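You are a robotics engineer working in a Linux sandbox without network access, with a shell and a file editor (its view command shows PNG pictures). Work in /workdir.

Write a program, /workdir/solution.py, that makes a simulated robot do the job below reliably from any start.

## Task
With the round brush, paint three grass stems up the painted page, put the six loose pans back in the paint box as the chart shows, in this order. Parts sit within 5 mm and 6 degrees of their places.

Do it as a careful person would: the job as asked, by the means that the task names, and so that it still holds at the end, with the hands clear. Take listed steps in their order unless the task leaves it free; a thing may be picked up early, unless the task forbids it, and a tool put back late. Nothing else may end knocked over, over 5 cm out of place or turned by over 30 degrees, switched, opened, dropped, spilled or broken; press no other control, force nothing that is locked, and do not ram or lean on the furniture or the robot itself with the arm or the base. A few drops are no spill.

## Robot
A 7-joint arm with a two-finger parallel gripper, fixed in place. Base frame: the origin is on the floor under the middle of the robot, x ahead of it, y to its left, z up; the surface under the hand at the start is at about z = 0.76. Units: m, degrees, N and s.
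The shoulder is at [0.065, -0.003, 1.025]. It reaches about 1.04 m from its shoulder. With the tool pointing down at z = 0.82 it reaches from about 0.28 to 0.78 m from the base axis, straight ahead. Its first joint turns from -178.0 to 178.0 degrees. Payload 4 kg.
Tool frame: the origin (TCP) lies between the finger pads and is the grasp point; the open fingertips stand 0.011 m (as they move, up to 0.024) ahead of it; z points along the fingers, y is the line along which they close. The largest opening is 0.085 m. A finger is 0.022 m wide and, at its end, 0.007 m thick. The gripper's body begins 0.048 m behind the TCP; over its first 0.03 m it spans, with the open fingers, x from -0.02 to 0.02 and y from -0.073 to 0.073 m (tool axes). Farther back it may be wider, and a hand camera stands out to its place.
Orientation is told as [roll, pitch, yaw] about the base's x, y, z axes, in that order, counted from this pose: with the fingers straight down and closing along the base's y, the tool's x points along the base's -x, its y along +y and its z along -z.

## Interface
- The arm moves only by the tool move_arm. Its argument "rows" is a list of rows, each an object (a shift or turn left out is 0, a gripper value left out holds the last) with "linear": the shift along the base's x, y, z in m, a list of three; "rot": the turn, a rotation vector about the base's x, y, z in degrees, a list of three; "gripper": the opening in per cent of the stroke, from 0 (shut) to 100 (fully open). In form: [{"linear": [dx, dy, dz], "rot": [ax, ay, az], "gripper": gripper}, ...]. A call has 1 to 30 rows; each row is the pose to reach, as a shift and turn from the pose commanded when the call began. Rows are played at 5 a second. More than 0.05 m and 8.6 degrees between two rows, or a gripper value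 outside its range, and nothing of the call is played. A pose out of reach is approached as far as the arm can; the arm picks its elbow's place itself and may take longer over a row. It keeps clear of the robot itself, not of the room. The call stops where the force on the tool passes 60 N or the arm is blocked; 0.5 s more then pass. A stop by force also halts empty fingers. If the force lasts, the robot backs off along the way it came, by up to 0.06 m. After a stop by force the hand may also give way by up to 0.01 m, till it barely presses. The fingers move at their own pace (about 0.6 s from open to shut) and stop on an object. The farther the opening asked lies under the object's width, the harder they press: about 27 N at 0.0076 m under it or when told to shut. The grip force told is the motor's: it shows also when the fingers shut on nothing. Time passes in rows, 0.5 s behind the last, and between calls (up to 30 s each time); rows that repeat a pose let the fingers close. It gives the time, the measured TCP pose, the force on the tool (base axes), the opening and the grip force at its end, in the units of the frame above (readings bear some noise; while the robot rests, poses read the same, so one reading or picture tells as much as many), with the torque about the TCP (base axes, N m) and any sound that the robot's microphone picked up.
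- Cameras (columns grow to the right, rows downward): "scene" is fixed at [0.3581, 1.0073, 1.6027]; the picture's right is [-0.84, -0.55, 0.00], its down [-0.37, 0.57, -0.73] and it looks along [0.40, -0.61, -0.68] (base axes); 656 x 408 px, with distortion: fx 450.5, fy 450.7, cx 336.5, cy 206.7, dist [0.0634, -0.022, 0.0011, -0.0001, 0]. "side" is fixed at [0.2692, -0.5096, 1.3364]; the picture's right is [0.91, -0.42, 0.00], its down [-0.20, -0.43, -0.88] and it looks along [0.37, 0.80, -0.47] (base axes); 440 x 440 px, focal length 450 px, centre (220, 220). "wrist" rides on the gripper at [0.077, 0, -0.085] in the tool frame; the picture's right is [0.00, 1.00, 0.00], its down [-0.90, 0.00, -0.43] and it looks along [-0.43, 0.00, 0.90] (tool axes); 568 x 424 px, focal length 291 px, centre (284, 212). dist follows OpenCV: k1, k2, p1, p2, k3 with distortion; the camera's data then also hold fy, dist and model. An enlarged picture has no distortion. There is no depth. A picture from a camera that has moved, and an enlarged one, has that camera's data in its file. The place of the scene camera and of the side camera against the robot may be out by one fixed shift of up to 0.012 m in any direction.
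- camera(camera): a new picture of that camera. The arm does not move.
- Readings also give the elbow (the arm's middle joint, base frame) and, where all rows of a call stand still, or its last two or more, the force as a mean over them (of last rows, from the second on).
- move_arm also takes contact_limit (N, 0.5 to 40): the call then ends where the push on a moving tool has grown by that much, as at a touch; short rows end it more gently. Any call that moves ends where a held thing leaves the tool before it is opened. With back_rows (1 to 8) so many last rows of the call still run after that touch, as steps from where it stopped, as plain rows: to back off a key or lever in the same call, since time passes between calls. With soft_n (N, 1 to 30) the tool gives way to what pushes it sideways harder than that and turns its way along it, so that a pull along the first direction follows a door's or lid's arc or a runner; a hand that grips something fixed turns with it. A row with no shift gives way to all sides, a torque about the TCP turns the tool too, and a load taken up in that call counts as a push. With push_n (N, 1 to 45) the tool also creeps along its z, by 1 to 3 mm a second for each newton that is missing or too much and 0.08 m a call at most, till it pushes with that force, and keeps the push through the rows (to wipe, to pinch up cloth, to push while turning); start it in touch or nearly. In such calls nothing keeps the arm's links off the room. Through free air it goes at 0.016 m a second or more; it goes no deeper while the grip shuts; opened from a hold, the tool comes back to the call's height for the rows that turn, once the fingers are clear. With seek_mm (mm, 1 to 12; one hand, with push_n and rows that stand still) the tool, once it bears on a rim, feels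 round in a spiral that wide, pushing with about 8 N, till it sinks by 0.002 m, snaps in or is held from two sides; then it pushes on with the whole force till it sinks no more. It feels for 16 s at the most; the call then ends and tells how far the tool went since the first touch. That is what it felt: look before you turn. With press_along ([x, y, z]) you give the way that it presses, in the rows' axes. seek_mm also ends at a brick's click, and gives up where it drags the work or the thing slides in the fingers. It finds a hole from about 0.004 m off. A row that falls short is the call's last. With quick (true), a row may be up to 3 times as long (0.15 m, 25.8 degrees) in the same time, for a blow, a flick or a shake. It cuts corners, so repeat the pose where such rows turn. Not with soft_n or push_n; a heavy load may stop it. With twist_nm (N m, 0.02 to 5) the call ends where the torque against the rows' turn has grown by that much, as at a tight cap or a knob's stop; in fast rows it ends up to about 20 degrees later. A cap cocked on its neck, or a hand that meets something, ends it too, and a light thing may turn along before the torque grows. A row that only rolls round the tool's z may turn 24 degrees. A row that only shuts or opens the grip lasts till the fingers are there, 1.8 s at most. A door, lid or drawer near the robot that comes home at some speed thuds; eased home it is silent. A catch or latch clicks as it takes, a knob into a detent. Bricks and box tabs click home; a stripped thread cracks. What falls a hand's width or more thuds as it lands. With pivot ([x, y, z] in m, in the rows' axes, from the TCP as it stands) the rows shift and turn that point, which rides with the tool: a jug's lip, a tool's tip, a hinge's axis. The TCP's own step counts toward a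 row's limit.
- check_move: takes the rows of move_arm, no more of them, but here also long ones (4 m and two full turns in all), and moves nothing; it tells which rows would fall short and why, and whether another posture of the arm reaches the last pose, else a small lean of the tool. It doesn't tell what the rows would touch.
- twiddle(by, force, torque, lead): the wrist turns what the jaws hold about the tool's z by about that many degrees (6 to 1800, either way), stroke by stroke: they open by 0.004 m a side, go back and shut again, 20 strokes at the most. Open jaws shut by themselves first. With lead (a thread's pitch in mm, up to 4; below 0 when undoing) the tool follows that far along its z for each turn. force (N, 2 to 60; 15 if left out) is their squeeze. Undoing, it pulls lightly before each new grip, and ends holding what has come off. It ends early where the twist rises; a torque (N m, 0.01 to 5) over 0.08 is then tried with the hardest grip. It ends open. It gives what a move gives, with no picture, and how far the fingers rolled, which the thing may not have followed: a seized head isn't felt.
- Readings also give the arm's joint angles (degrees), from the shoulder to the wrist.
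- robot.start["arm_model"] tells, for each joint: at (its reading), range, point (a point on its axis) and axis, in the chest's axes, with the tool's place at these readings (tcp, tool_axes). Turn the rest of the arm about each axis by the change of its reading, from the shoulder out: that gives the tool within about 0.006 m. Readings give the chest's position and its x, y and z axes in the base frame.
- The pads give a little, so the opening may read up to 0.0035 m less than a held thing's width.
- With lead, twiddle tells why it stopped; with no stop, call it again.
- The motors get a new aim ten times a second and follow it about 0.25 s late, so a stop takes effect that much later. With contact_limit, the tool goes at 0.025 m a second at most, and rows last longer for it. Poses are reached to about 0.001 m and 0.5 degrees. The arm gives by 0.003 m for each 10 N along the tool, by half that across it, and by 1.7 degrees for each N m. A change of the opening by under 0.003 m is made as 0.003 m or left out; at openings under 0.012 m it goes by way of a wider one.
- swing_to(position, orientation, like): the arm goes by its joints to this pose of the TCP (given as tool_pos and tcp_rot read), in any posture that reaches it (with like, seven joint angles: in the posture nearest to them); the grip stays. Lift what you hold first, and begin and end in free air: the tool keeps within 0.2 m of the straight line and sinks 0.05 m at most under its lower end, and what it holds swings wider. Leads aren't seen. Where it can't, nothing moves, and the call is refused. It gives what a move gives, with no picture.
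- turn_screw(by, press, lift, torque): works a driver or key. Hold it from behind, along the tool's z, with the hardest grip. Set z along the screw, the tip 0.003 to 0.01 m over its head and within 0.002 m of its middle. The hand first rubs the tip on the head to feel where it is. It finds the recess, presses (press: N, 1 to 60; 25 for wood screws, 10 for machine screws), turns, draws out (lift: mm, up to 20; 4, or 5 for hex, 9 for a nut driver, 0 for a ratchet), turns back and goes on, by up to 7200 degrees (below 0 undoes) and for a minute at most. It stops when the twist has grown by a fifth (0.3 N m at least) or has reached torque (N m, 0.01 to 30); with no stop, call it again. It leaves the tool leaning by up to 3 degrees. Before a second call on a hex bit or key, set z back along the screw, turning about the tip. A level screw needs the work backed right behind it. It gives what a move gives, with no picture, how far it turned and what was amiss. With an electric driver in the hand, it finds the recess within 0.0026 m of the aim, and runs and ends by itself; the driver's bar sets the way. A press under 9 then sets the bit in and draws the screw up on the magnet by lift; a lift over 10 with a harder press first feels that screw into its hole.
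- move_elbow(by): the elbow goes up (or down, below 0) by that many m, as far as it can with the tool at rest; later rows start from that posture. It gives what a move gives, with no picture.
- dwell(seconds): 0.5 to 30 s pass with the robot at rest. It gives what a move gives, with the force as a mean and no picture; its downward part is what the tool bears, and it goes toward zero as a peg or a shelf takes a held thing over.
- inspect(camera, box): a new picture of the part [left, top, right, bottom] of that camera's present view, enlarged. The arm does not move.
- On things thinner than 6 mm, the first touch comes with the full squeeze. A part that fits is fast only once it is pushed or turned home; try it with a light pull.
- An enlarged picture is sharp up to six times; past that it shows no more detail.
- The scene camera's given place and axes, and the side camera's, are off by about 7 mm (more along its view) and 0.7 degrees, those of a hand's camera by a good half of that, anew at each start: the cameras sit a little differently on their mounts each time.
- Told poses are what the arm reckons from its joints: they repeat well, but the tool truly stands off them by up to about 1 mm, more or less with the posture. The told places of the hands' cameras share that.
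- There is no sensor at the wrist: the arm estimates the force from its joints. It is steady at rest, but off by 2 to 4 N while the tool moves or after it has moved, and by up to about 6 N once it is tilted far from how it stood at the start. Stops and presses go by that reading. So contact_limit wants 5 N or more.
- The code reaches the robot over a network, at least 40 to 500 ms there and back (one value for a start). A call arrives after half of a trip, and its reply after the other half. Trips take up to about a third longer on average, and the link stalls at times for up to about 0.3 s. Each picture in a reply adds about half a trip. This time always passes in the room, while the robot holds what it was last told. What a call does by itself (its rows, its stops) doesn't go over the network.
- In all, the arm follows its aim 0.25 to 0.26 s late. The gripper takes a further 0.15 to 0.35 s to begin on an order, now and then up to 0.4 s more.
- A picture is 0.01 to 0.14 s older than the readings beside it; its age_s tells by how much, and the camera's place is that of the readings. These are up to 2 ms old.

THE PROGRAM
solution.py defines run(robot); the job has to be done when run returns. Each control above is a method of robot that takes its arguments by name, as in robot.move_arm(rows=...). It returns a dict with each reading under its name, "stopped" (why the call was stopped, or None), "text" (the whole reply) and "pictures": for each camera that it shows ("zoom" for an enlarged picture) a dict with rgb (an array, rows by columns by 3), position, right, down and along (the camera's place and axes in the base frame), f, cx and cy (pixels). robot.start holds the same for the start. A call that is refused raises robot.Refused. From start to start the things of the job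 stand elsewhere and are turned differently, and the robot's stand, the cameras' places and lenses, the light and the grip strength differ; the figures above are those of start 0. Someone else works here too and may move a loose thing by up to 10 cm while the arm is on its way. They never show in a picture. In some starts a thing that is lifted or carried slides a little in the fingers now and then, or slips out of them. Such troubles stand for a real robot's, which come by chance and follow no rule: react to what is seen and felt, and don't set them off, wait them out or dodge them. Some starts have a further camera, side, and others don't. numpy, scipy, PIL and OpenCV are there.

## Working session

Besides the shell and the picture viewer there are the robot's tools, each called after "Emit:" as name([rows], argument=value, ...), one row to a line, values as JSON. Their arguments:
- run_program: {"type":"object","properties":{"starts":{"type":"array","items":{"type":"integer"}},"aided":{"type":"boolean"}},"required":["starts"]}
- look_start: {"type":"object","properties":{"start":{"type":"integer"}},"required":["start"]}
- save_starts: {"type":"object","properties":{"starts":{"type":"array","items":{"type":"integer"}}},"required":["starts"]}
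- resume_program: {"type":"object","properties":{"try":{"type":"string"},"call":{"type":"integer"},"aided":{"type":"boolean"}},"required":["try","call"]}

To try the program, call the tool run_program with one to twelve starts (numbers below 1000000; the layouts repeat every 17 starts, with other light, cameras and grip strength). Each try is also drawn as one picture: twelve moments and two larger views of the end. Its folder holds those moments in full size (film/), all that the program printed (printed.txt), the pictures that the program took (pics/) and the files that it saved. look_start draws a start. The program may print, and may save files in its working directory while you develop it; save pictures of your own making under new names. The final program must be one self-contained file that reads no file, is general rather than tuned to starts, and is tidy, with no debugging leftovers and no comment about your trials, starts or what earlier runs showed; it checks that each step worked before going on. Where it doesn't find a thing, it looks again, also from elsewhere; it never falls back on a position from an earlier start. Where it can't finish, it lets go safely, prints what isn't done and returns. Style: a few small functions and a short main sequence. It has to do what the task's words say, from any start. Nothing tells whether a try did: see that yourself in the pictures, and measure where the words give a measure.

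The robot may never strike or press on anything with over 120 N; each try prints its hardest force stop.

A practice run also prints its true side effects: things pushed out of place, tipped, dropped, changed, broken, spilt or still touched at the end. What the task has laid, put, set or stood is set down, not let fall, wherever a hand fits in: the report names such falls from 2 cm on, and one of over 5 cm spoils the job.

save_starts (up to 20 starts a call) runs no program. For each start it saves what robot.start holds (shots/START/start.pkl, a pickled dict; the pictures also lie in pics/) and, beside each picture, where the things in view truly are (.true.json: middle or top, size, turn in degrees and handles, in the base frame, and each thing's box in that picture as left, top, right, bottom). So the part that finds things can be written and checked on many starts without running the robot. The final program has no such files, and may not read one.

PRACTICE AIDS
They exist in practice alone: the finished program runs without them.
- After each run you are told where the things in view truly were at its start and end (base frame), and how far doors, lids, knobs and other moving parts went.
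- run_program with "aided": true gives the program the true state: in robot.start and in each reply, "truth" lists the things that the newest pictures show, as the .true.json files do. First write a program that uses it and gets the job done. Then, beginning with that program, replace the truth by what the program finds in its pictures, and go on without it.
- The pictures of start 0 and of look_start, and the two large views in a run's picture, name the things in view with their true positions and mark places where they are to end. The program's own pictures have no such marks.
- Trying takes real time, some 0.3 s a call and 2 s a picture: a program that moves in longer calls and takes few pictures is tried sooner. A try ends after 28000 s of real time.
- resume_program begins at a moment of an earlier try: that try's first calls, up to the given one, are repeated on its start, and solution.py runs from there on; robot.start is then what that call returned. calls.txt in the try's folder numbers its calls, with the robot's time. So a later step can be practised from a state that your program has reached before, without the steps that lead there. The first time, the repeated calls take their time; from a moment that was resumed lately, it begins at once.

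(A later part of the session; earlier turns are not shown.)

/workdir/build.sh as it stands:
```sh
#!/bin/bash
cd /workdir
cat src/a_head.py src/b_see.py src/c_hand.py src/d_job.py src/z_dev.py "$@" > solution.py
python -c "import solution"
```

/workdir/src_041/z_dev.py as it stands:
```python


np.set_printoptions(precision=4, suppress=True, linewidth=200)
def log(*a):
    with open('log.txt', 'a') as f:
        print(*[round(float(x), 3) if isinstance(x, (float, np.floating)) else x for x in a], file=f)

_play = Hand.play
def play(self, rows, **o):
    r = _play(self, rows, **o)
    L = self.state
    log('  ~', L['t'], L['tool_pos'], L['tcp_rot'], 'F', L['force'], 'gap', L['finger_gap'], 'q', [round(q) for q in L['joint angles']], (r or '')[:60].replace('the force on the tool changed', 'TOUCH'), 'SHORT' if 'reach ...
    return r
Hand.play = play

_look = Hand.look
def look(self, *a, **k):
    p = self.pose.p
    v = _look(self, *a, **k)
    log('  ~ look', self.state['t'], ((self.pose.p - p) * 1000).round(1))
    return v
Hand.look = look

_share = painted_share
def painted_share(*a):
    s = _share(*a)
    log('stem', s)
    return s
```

Emit:
run_program(starts=[119,120,121,122,123,130])

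```text
start 119: the program ran to its end; ended at 726 s after 378 calls; force stops 0; side effects: none; picture: runs/041_start119/film.png
truly, at the start (base frame, m): round brush middle [0.621, 0.456, 0.775], turned 92.0 degrees; painted page middle [0.759, 0.466, 0.769], turned to -0.0 degrees (shut 0.0, open 180.0); orange paint pan middle [0.573, 0.05, 0.765], turned 12.0 degrees; scarlet paint pan middle [0.548, 0.296, 0.765], turned -12.0 degrees; olive green paint pan middle [0.566, 0.225, 0.765], turned -17.0 degrees; lemon yellow paint pan middle [0.545, -0.017, 0.765], turned 3.0 degrees; sky blue paint pan middle [0.547, 0.358, 0.765], turned -24.0 degrees; mint green paint pan middle [0.581, 0.135, 0.765], turned -4.0 degrees; white paint pan middle [0.64, 0.122, 0.768], turned -95.0 degrees; forest green paint pan middle [0.644, 0.166, 0.768], turned -95.0 degrees; blue grey paint pan middle [0.667, 0.117, 0.768], turned -95.0 degrees; pine green paint pan middle [0.671, 0.162, 0.768], turned -95.0 degrees; raw umber paint pan middle [0.694, 0.115, 0.768], turned -95.0 degrees; ochre yellow paint pan middle [0.648, 0.211, 0.768], turned -95.0 degrees; black paint pan middle [0.698, 0.159, 0.768], turned -95.0 degrees; burnt sienna paint pan middle [0.721, 0.112, 0.768], turned -95.0 degrees
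truly, at the end (base frame, m): round brush middle [0.62, 0.463, 0.775], turned 92.0 degrees; painted page middle [0.759, 0.466, 0.769], turned to -0.0 degrees (shut 0.0, open 180.0); orange paint pan middle [0.817, 0.241, 0.768], turned -96.0 degrees; scarlet paint pan middle [0.789, 0.244, 0.768], turned -96.0 degrees; olive green paint pan middle [0.704, 0.205, 0.768], turned -95.0 degrees; lemon yellow paint pan middle [0.676, 0.209, 0.768], turned -95.0 degrees; sky blue paint pan middle [0.78, 0.155, 0.768], turned -94.0 degrees; mint green paint pan middle [0.752, 0.158, 0.768], turned -95.0 degrees; red paint pan middle [0.761, 0.248, 0.768], turned -95.0 degrees; grass green paint pan middle [0.785, 0.199, 0.768], turned -95.0 degrees; lime green paint pan middle [0.758, 0.202, 0.768], turned -94.0 degrees; sap green paint pan middle [0.814, 0.194, 0.768], turned -93.0 degrees; vermilion paint pan middle [0.734, 0.25, 0.768], turned -95.0 degrees; gamboge yellow paint pan middle [0.844, 0.237, 0.768], turned -96.0 degrees; moss green paint pan middle [0.731, 0.204, 0.768], turned -95.0 degrees; deep green paint pan middle [0.841, 0.193, 0.768], turned -93.0 degrees
truly, parts that move: painted page turns from 0 (shut) to 180 (open) degrees: -0 at the start, -0 to -0 on the way, -0 at the end; sketchbook cover turns from 0 (shut) to 180 (open) degrees: 180 at the start, 180 to 180 on the way, 180 at the end; water mister trigger turns from 0 (shut) to 20 (open) degrees: -0 at the start, -0 to -0 on the way, -0 at the end
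Done.

start 120: the program ran to its end; ended at 577 s after 335 calls; force stops 0; side effects: none; picture: runs/041_start120/film.png
truly, at the start (base frame, m): round brush middle [0.586, 0.405, 0.775], turned 88.0 degrees; painted page middle [0.724, 0.405, 0.769], turned to -0.0 degrees (shut 0.0, open 180.0); orange paint pan middle [0.513, 0.004, 0.765], turned 15.0 degrees; scarlet paint pan middle [0.508, 0.23, 0.765], turned -4.0 degrees; olive green paint pan middle [0.501, 0.179, 0.765], turned -7.0 degrees; lemon yellow paint pan middle [0.519, -0.046, 0.765], turned -1.0 degrees; sky blue paint pan middle [0.522, 0.322, 0.765], turned 10.0 degrees; mint green paint pan middle [0.515, 0.081, 0.765], turned -14.0 degrees; postcard block middle [0.615, -0.145, 0.764], turned -94.0 degrees; mop brush middle [0.688, -0.052, 0.765], turned 1.0 degrees; paint rag middle [0.62, -0.365, 0.761], its own corners [[0.516, -0.275, 0.761], [0.531, -0.469, 0.761], [0.726, -0.457, 0.762], [0.711, -0.259, 0.761]], 100% lying open; flat wash brush middle [0.68, -0.025, 0.766], turned -2.0 degrees; white paint pan middle [0.59, 0.072, 0.768], turned -95.0 degrees; blue grey paint pan middle [0.617, 0.067, 0.768], turned -95.0 degrees; raw umber paint pan middle [0.644, 0.065, 0.768], turned -95.0 degrees; burnt sienna paint pan middle [0.671, 0.062, 0.768], turned -95.0 degrees
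truly, at the end (base frame, m): round brush middle [0.586, 0.406, 0.775], turned 88.0 degrees; painted page middle [0.724, 0.405, 0.769], turned to -0.0 degrees (shut 0.0, open 180.0); orange paint pan middle [0.767, 0.191, 0.768], turned -96.0 degrees; scarlet paint pan middle [0.739, 0.193, 0.768], turned -96.0 degrees; olive green paint pan middle [0.654, 0.155, 0.768], turned -95.0 degrees; lemon yellow paint pan middle [0.626, 0.159, 0.768], turned -95.0 degrees; sky blue paint pan middle [0.73, 0.102, 0.768], turned -95.0 degrees; mint green paint pan middle [0.703, 0.107, 0.768], turned -95.0 degrees; red paint pan middle [0.711, 0.197, 0.768], turned -95.0 degrees; grass green paint pan middle [0.735, 0.147, 0.768], turned -95.0 degrees; lime green paint pan middle [0.708, 0.152, 0.768], turned -95.0 degrees; sap green paint pan middle [0.762, 0.144, 0.768], turned -95.0 degrees; gamboge yellow paint pan middle [0.794, 0.186, 0.768], turned -96.0 degrees; vermilion paint pan middle [0.684, 0.199, 0.768], turned -95.0 degrees; moss green paint pan middle [0.681, 0.154, 0.768], turned -95.0 degrees; deep green paint pan middle [0.789, 0.142, 0.768], turned -95.0 degrees
truly, parts that move: painted page turns from 0 (shut) to 180 (open) degrees: -0 at the start, -0 to -0 on the way, -0 at the end; sketchbook cover turns from 0 (shut) to 180 (open) degrees: 180 at the start, 180 to 180 on the way, 180 at the end; water mister trigger turns from 0 (shut) to 20 (open) degrees: -0 at the start, -0 to -0 on the way, -0 at the end
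Done.

start 121: the program ran to its end; ended at 605 s after 362 calls; force stops 0; side effects: none; picture: runs/041_start121/film.png
truly, at the start (base frame, m): round brush middle [0.521, 0.507, 0.775], turned 85.0 degrees; painted page middle [0.659, 0.5, 0.769], turned to -0.0 degrees (shut 0.0, open 180.0); orange paint pan middle [0.481, 0.132, 0.765], turned 3.0 degrees; scarlet paint pan middle [0.46, 0.327, 0.765], turned 22.0 degrees; olive green paint pan middle [0.459, 0.258, 0.765], turned 15.0 degrees; lemon yellow paint pan middle [0.474, 0.053, 0.765], turned -2.0 degrees; sky blue paint pan middle [0.457, 0.414, 0.765], turned -23.0 degrees; mint green paint pan middle [0.452, 0.193, 0.765], turned -18.0 degrees; crimson paint pan middle [0.552, 0.305, 0.768], turned -95.0 degrees; ochre yellow paint pan middle [0.548, 0.261, 0.768], turned -95.0 degrees; forest green paint pan middle [0.544, 0.216, 0.768], turned -95.0 degrees; rose madder paint pan middle [0.579, 0.304, 0.768], turned -95.0 degrees; white paint pan middle [0.54, 0.172, 0.768], turned -95.0 degrees; pine green paint pan middle [0.571, 0.212, 0.768], turned -95.0 degrees; carmine paint pan middle [0.606, 0.299, 0.768], turned -95.0 degrees; blue grey paint pan middle [0.567, 0.167, 0.768], turned -95.0 degrees
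truly, at the end (base frame, m): round brush middle [0.52, 0.506, 0.775], turned 85.0 degrees; painted page middle [0.659, 0.5, 0.769], turned to -0.0 degrees (shut 0.0, open 180.0); orange paint pan middle [0.718, 0.29, 0.768], turned -96.0 degrees; scarlet paint pan middle [0.69, 0.293, 0.768], turned -96.0 degrees; olive green paint pan middle [0.605, 0.254, 0.768], turned -95.0 degrees; lemon yellow paint pan middle [0.576, 0.258, 0.768], turned -96.0 degrees; sky blue paint pan middle [0.68, 0.202, 0.768], turned -95.0 degrees; mint green paint pan middle [0.653, 0.204, 0.768], turned -95.0 degrees; red paint pan middle [0.662, 0.297, 0.768], turned -95.0 degrees; grass green paint pan middle [0.685, 0.247, 0.768], turned -95.0 degrees; lime green paint pan middle [0.659, 0.251, 0.768], turned -95.0 degrees; sap green paint pan middle [0.712, 0.243, 0.768], turned -95.0 degrees; vermilion paint pan middle [0.634, 0.299, 0.768], turned -95.0 degrees; gamboge yellow paint pan middle [0.745, 0.286, 0.768], turned -96.0 degrees; moss green paint pan middle [0.632, 0.254, 0.768], turned -95.0 degrees; deep green paint pan middle [0.739, 0.242, 0.768], turned -95.0 degrees
truly, parts that move: painted page turns from 0 (shut) to 180 (open) degrees: -0 at the start, -0 to -0 on the way, -0 at the end; sketchbook cover turns from 0 (shut) to 180 (open) degrees: 180 at the start, 180 to 180 on the way, 180 at the end; water mister trigger turns from 0 (shut) to 20 (open) degrees: -0 at the start, -0 to -0 on the way, -0 at the end
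Done.

start 122: the program ran to its end; ended at 650 s after 346 calls; force stops 0; side effects: none; picture: runs/041_start122/film.png
truly, at the start (base frame, m): round brush middle [0.584, 0.388, 0.775], turned 90.0 degrees; painted page middle [0.722, 0.393, 0.769], turned to -0.0 degrees (shut 0.0, open 180.0); orange paint pan middle [0.513, 0.024, 0.765], turned -24.0 degrees; scarlet paint pan middle [0.53, 0.227, 0.765], turned -8.0 degrees; olive green paint pan middle [0.506, 0.168, 0.765], turned -1.0 degrees; lemon yellow paint pan middle [0.511, -0.037, 0.765], turned 24.0 degrees; sky blue paint pan middle [0.518, 0.315, 0.765], turned -2.0 degrees; mint green paint pan middle [0.509, 0.116, 0.765], turned -5.0 degrees; postcard block middle [0.615, -0.145, 0.764], turned -94.0 degrees; white paint pan middle [0.59, 0.072, 0.768], turned -95.0 degrees; mop brush middle [0.688, -0.052, 0.765], turned 1.0 degrees; flat wash brush middle [0.68, -0.025, 0.766], turned -2.0 degrees; blue grey paint pan middle [0.617, 0.067, 0.768], turned -95.0 degrees; raw umber paint pan middle [0.644, 0.065, 0.768], turned -95.0 degrees; burnt sienna paint pan middle [0.671, 0.062, 0.768], turned -95.0 degrees; forest green paint pan middle [0.594, 0.116, 0.768], turned -95.0 degrees
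truly, at the end (base frame, m): round brush middle [0.585, 0.394, 0.775], turned 90.0 degrees; painted page middle [0.722, 0.393, 0.769], turned to -0.0 degrees (shut 0.0, open 180.0); orange paint pan middle [0.766, 0.19, 0.768], turned -95.0 degrees; scarlet paint pan middle [0.739, 0.194, 0.768], turned -95.0 degrees; olive green paint pan middle [0.653, 0.155, 0.768], turned -95.0 degrees; lemon yellow paint pan middle [0.627, 0.159, 0.768], turned -95.0 degrees; sky blue paint pan middle [0.73, 0.103, 0.768], turned -95.0 degrees; mint green paint pan middle [0.703, 0.105, 0.768], turned -95.0 degrees; red paint pan middle [0.711, 0.196, 0.768], turned -95.0 degrees; grass green paint pan middle [0.735, 0.147, 0.768], turned -95.0 degrees; lime green paint pan middle [0.708, 0.151, 0.768], turned -95.0 degrees; gamboge yellow paint pan middle [0.795, 0.186, 0.768], turned -95.0 degrees; sap green paint pan middle [0.763, 0.143, 0.768], turned -93.0 degrees; vermilion paint pan middle [0.684, 0.199, 0.768], turned -95.0 degrees; deep green paint pan middle [0.79, 0.142, 0.768], turned -93.0 degrees; moss green paint pan middle [0.682, 0.153, 0.768], turned -95.0 degrees
truly, parts that move: painted page turns from 0 (shut) to 180 (open) degrees: -0 at the start, -0 to -0 on the way, -0 at the end; sketchbook cover turns from 0 (shut) to 180 (open) degrees: 180 at the start, 180 to 180 on the way, 180 at the end; water mister trigger turns from 0 (shut) to 20 (open) degrees: -0 at the start, -0 to -0 on the way, -0 at the end
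Done.

start 123: the program ran to its end; ended at 617 s after 327 calls; force stops 0; side effects: none; picture: runs/041_start123/film.png
truly, at the start (base frame, m): round brush middle [0.577, 0.461, 0.775], turned 88.0 degrees; painted page middle [0.715, 0.461, 0.769], turned to -0.0 degrees (shut 0.0, open 180.0); orange paint pan middle [0.525, 0.076, 0.765], turned 6.0 degrees; scarlet paint pan middle [0.506, 0.314, 0.765], turned -20.0 degrees; olive green paint pan middle [0.501, 0.21, 0.765], turned 34.0 degrees; lemon yellow paint pan middle [0.523, 0.006, 0.765], turned 24.0 degrees; sky blue paint pan middle [0.51, 0.382, 0.765], turned -12.0 degrees; mint green paint pan middle [0.502, 0.13, 0.765], turned 6.0 degrees; crimson paint pan middle [0.602, 0.255, 0.768], turned -95.0 degrees; ochre yellow paint pan middle [0.598, 0.211, 0.768], turned -95.0 degrees; forest green paint pan middle [0.594, 0.166, 0.768], turned -95.0 degrees; rose madder paint pan middle [0.629, 0.254, 0.768], turned -95.0 degrees; pine green paint pan middle [0.621, 0.162, 0.768], turned -95.0 degrees; carmine paint pan middle [0.656, 0.249, 0.768], turned -95.0 degrees; white paint pan middle [0.59, 0.122, 0.768], turned -95.0 degrees; black paint pan middle [0.648, 0.159, 0.768], turned -95.0 degrees
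truly, at the end (base frame, m): round brush middle [0.578, 0.466, 0.775], turned 88.0 degrees; painted page middle [0.715, 0.461, 0.769], turned to -0.0 degrees (shut 0.0, open 180.0); orange paint pan middle [0.767, 0.239, 0.768], turned -96.0 degrees; scarlet paint pan middle [0.739, 0.243, 0.768], turned -97.0 degrees; olive green paint pan middle [0.652, 0.206, 0.768], turned -95.0 degrees; lemon yellow paint pan middle [0.625, 0.209, 0.768], turned -94.0 degrees; sky blue paint pan middle [0.73, 0.153, 0.768], turned -96.0 degrees; mint green paint pan middle [0.702, 0.155, 0.768], turned -96.0 degrees; red paint pan middle [0.711, 0.247, 0.768], turned -95.0 degrees; grass green paint pan middle [0.736, 0.198, 0.768], turned -95.0 degrees; lime green paint pan middle [0.709, 0.201, 0.768], turned -95.0 degrees; sap green paint pan middle [0.763, 0.194, 0.768], turned -95.0 degrees; gamboge yellow paint pan middle [0.794, 0.237, 0.768], turned -96.0 degrees; vermilion paint pan middle [0.684, 0.25, 0.768], turned -95.0 degrees; moss green paint pan middle [0.682, 0.204, 0.768], turned -95.0 degrees; deep green paint pan middle [0.79, 0.192, 0.768], turned -95.0 degrees
truly, parts that move: painted page turns from 0 (shut) to 180 (open) degrees: -0 at the start, -0 to -0 on the way, -0 at the end; sketchbook cover turns from 0 (shut) to 180 (open) degrees: 180 at the start, 180 to 180 on the way, 180 at the end; water mister trigger turns from 0 (shut) to 20 (open) degrees: -0 at the start, -0 to -0 on the way, -0 at the end
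Done.

start 130: the program ran to its end; ended at 691 s after 327 calls; force stops 0; side effects: none; picture: runs/041_start130/film.png
truly, at the start (base frame, m): round brush middle [0.615, 0.497, 0.775], turned 92.0 degrees; painted page middle [0.753, 0.507, 0.769], turned to -0.0 degrees (shut 0.0, open 180.0); orange paint pan middle [0.565, 0.136, 0.765], turned 10.0 degrees; scarlet paint pan middle [0.558, 0.336, 0.765], turned 6.0 degrees; olive green paint pan middle [0.559, 0.259, 0.765], turned 18.0 degrees; lemon yellow paint pan middle [0.551, 0.056, 0.765], turned 15.0 degrees; sky blue paint pan middle [0.552, 0.419, 0.765], turned 4.0 degrees; mint green paint pan middle [0.568, 0.195, 0.765], turned 0.0 degrees
truly, at the end (base frame, m): round brush middle [0.616, 0.497, 0.775], turned 92.0 degrees; painted page middle [0.753, 0.507, 0.769], turned to -0.0 degrees (shut 0.0, open 180.0); orange paint pan middle [0.818, 0.289, 0.768], turned -95.0 degrees; scarlet paint pan middle [0.79, 0.292, 0.768], turned -96.0 degrees; olive green paint pan middle [0.703, 0.255, 0.768], turned -95.0 degrees; lemon yellow paint pan middle [0.676, 0.256, 0.768], turned -95.0 degrees; sky blue paint pan middle [0.78, 0.202, 0.768], turned -95.0 degrees; mint green paint pan middle [0.753, 0.205, 0.768], turned -95.0 degrees; red paint pan middle [0.762, 0.296, 0.768], turned -95.0 degrees; grass green paint pan middle [0.786, 0.246, 0.768], turned -95.0 degrees; lime green paint pan middle [0.759, 0.251, 0.768], turned -95.0 degrees; sap green paint pan middle [0.813, 0.243, 0.768], turned -95.0 degrees; vermilion paint pan middle [0.734, 0.299, 0.768], turned -95.0 degrees; gamboge yellow paint pan middle [0.845, 0.286, 0.768], turned -95.0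 degrees; moss green paint pan middle [0.733, 0.253, 0.768], turned -95.0 degrees; deep green paint pan middle [0.84, 0.242, 0.768], turned -95.0 degrees
truly, parts that move: painted page turns from 0 (shut) to 180 (open) degrees: -0 at the start, -0 to -0 on the way, -0 at the end; sketchbook cover turns from 0 (shut) to 180 (open) degrees: 180 at the start, 180 to 180 on the way, 180 at the end; water mister trigger turns from 0 (shut) to 20 (open) degrees: -0 at the start, -0 to -0 on the way, -0 at the end
Done.
```

```bash
cd /workdir && cat t39.py | head -40; ./build.sh; python t39.py 041_start119 041_start120 041_start121 041_start122 041_start123 041_start130; cp cand_041.py solution.py
```

```text
# final-build runs: box drift and pictures of the stems
from off import *
import sys, os, solution
def nums_of(run): return sorted(int(os.path.basename(f).split('_')[0]) for f in glob.glob(f'runs/{run}/pics/*_[zw]*.json'))[1:]
ims=[]
for run in sys.argv[1:]:
    fs=nums_of(run)
    box=spot_box(View(pic(run,fs[0]),Pose(),0.085),(0.7,0.2))[0]
    z=sorted(int(os.path.basename(f).split('_')[0]) for f in glob.glob(f'runs/{run}/pics/*_zoom.json'))
    mount,box=calibrate([View(pic(run,n),Pose(),0.085) for n in z[:3]],box)
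    print(run,box.p.round(4),round(box.yaw,2),(mount.p*1000).round(1))
    res={}
    for n in fs:
        v=View(pic(run,n),mount,0.043)
        for name,c,nv,tv in (('left-far',[0.06,BOX[1]/2,0.006],[0,1,0],[1,0,0]),('left-near',[-0.06,BOX[1]/2,0.006],[0,1,0],[1,0,0]),('far',[BOX[0]/2,0.055,0.006],[1,0,0],[0,1,0])):
            s=np.arange(-0.014,0.016,0.0001)
            pts=box(np.array(c)+np.linspace(-.012,.012,13)[:,None,None]*np.array(tv)+s[None,:,None]*np.array(nv))
            cam=box.inv()(v.camera.p)
            if v.sees(pts).all() and cam[2]<0.35 and (cam-c)@nv<0.005:
                pr=np.median(v.colours(pts).mean(-1),0)
                k=np.flatnonzero(pr<0.3)
                if len(k): res.setdefault(name,[]).append(f'{n}:{s[k[-1]]*1000:.1f}')
    for k in res: print('  ',k,' '.join(res[k]))
    # page pictures taken with the brush upright
    W=[n for n in z if pic(run,n)['along'][1]>0.6]
    print('   watch',W)
    ims.append(np.hstack([cv2.resize(pic(run,n)['rgb'][:,:,::-1],(480,358)) for n in (W[0],W[-1])]))
while len(ims)%2: ims.append(ims[0]*0)
cv2.imwrite('m.png',np.vstack([np.hstack(ims[k:k+2]) for k in range(0,len(ims),2)]))
041_start119 [0.7421 0.1794 0.773 ] -5.37 [ 0.8 -3.  -0.2]
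   left-far 7:-4.4 10:-4.2 338:-5.2 367:-4.2 387:-4.0 388:-3.7
   left-near 7:-4.9 10:-4.8 12:-4.5 387:-4.8 388:-4.5
   far 12:-3.5
   watch [61, 73, 96, 105, 126, 136, 157, 166]
041_start120 [0.6905 0.1282 0.773 ] -5.02 [-3.1 -0.3 -0.6]
   left-far 7:-4.7 9:-4.3 284:-4.2 309:-3.9 330:-4.1 331:-4.3
   left-near 7:-5.0 9:-4.6 12:-5.1 330:-4.6 331:-4.4
   watch [61, 73, 95, 106, 127, 137]
041_start121 [0.6408 0.2283 0.773 ] -5.4 [ 0.9 -1.6 -2.5]
   left-far 7:-4.7 9:-4.2 323:-4.0 352:-4.2 373:-4.7 374:-4.4
   left-near 7:-4.8 9:-4.6 12:-4.8 373:-5.1 374:-4.8
   far 12:-4.0
   watch [61, 73, 95, 106, 127, 137]
041_start122 [0.6924 0.1294 0.773 ] -5.13 [ 4.  -2.1  5.1]
   left-far 7:-4.4 10:-4.4 282:-5.2 306:-4.8 327:-4.5 328:-4.2
   left-near 7:-4.8 10:-4.9 12:-4.9 327:-4.9 328:-4.5
   far 12:-3.8
   watch [62, 74, 97, 108, 129, 139]
041_start123 [0.692  0.1778 0.773 ] -5.6 [-0.2  1.4 -2.6]
   left-far 7:-4.4 10:-4.3 286:-3.7 310:-3.5 327:-4.1 328:-3.8
   left-near 7:-4.6 10:-4.8 12:-5.0 327:-4.6 328:-4.2
   far 12:-4.1
   watch [61, 73, 96, 107, 128, 138]
041_start130 [0.7406 0.2275 0.773 ] -5.63 [-4.4  3.6 -0.9]
   left-far 7:-4.1 10:-4.9 283:-3.1 307:-3.3 328:-4.0 329:-3.9
   left-near 7:-4.4 10:-5.1 12:-5.0 328:-4.4 329:-4.2
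   watch [62, 74, 97, 108, 129, 139]
```

View /workdir/m.png

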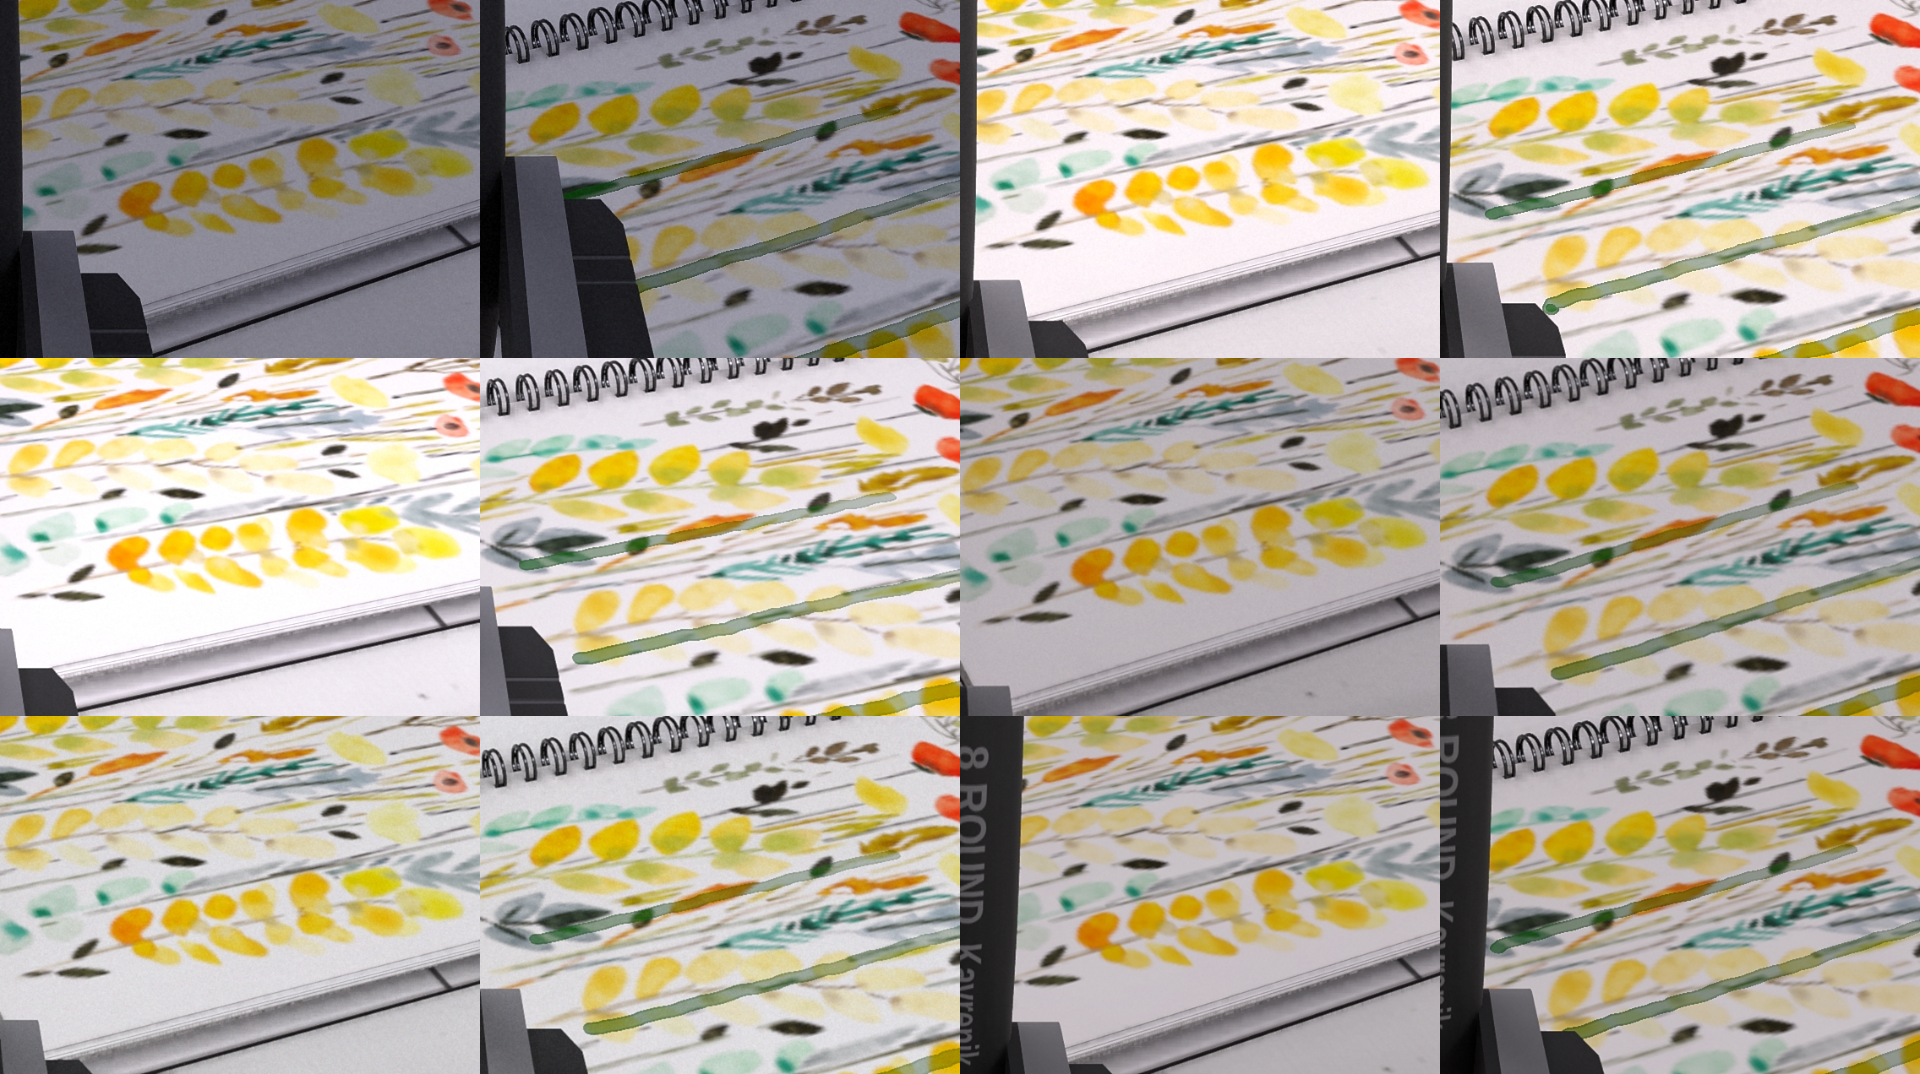

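```bash
cd /workdir && python - <<'E'
import cv2,numpy as np
ims=[cv2.resize(cv2.convertScaleAbs(cv2.imread(f'runs/041_start119/pics/{n:03d}_zoom.png'),alpha=1.9),(480,358)) for n in [61, 73, 96, 105, 126, 136, 157, 166]]
cv2.imwrite('m.png',np.vstack([np.hstack(ims[:4]),np.hstack(ims[4:])]))
E
```

```text
(no output)
```

View /workdir/m.png

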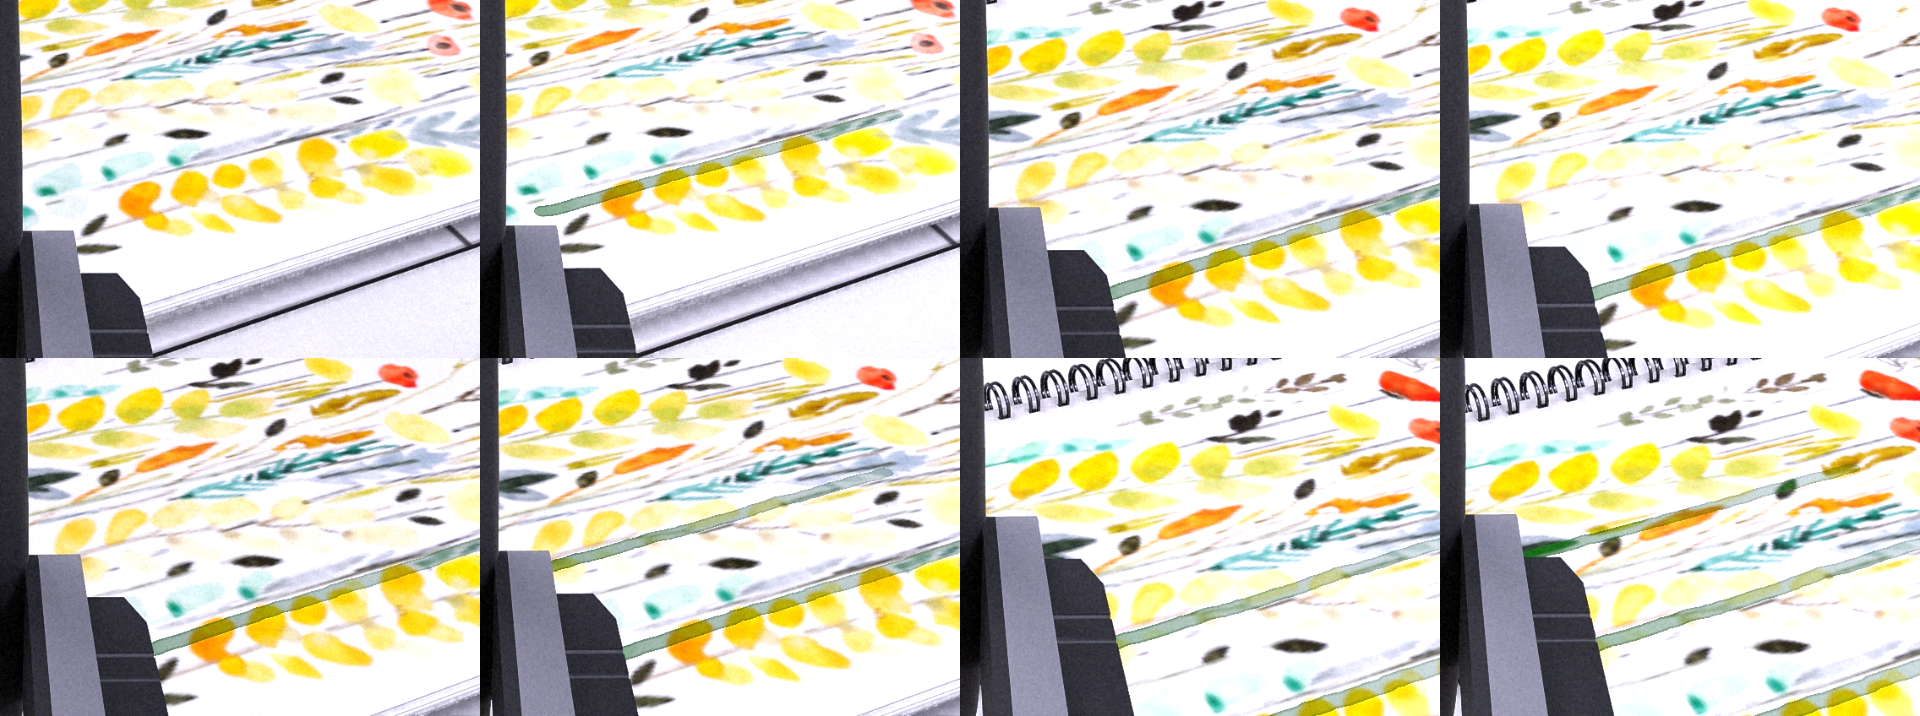

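```bash
cd /workdir && awk 'NR>=55 && NR<=175 {d=$2-p; p=$2; printf "%s:%s(%.1f) ", $1, substr($4,1,4), d; if($4=="inspect") printf "\n"}' runs/041_start119/calls.txt; echo; ls runs/041_start119/pics | head -3; cat runs/041_start119/pics/096_zoom.json; echo; cat runs/041_start119/pics/105_zoom.json
```

```text
55:move(145.0) 56:insp(0.3) 
57:move(2.4) 58:move(2.3) 59:insp(0.3) 
60:move(1.7) 61:move(2.2) 62:move(4.7) 63:move(2.1) 64:move(1.6) 65:insp(0.3) 
66:move(1.7) 67:move(1.3) 68:move(1.4) 69:move(6.8) 70:move(2.8) 71:dwel(12.8) 72:move(1.4) 73:move(2.1) 74:insp(0.3) 
75:move(1.7) 76:move(1.4) 77:move(3.5) 78:move(1.0) 79:move(5.7) 80:move(1.4) 81:move(2.3) 82:insp(0.3) 
83:move(2.5) 84:move(1.5) 85:insp(0.4) 
86:move(1.7) 87:move(2.2) 88:move(3.9) 89:move(2.0) 90:move(1.6) 91:insp(0.3) 
92:move(1.7) 93:move(1.2) 94:move(1.5) 95:move(7.2) 96:dwel(12.8) 97:move(1.4) 98:move(2.1) 99:insp(0.3) 
100:move(1.9) 101:move(1.4) 102:move(6.7) 103:move(2.6) 104:move(1.0) 105:move(5.6) 106:move(1.3) 107:move(2.2) 108:insp(0.3) 
109:move(2.3) 110:move(1.6) 111:insp(0.3) 
112:move(1.7) 113:move(2.3) 114:move(4.0) 115:move(1.9) 116:move(1.9) 117:insp(0.2) 
118:move(1.8) 119:move(1.3) 120:move(1.4) 121:move(6.8) 122:move(3.6) 123:dwel(12.7) 124:move(1.4) 125:move(2.1) 126:insp(0.4) 
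127:move(1.7) 128:move(1.4) 129:move(6.3) 130:move(0.9) 131:move(5.6) 132:move(1.4) 133:move(2.3) 134:insp(0.3) 
135:move(2.3) 136:move(1.8) 137:insp(0.3) 
138:move(1.7) 139:move(2.1) 140:move(4.0) 141:move(2.0) 142:move(1.5) 143:insp(0.3) 
144:move(2.3) 145:move(3.2) 146:move(3.7) 147:move(1.5) 148:move(6.8) 149:move(1.8) 150:move(2.4) 151:move(2.1) 152:move(2.4) 153:move(3.9) 154:move(1.8) 155:came(0.2) 156:move(3.6) 157:move(1.8) 158:insp(0.2) 
159:move(1.4) 160:move(1.6) 161:move(1.7) 162:move(1.2) 163:move(2.7) 164:insp(0.3) 
165:move(1.8) 166:insp(0.3) 
167:move(1.2) 168:move(1.0) 169:move(0.9) 170:move(3.2) 171:move(1.9) 172:move(2.5) 173:insp(0.3) 
174:move(1.8) 175:move(0.9) 
000_scene.json
000_scene.png
000_side.json
{"position": [0.5356, 0.216, 0.9838], "right": [0.9402, -0.3408, 0.0019], "down": [-0.1859, -0.5172, -0.8354], "along": [0.2857, 0.7851, -0.5497], "f": 1253.8, "cx": -8.6, "cy": 87.2, "age_s": 0.039}
{"position": [0.535, 0.2168, 0.9845], "right": [0.9396, -0.3424, 0.0061], "down": [-0.183, -0.5174, -0.836], "along": [0.2893, 0.7844, -0.5488], "f": 1260.6, "cx": -8.0, "cy": 82.2, "age_s": 0.031}
```

```bash
cd /workdir && cmp solution.py cand_041.py && echo same
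```

```text
same
```

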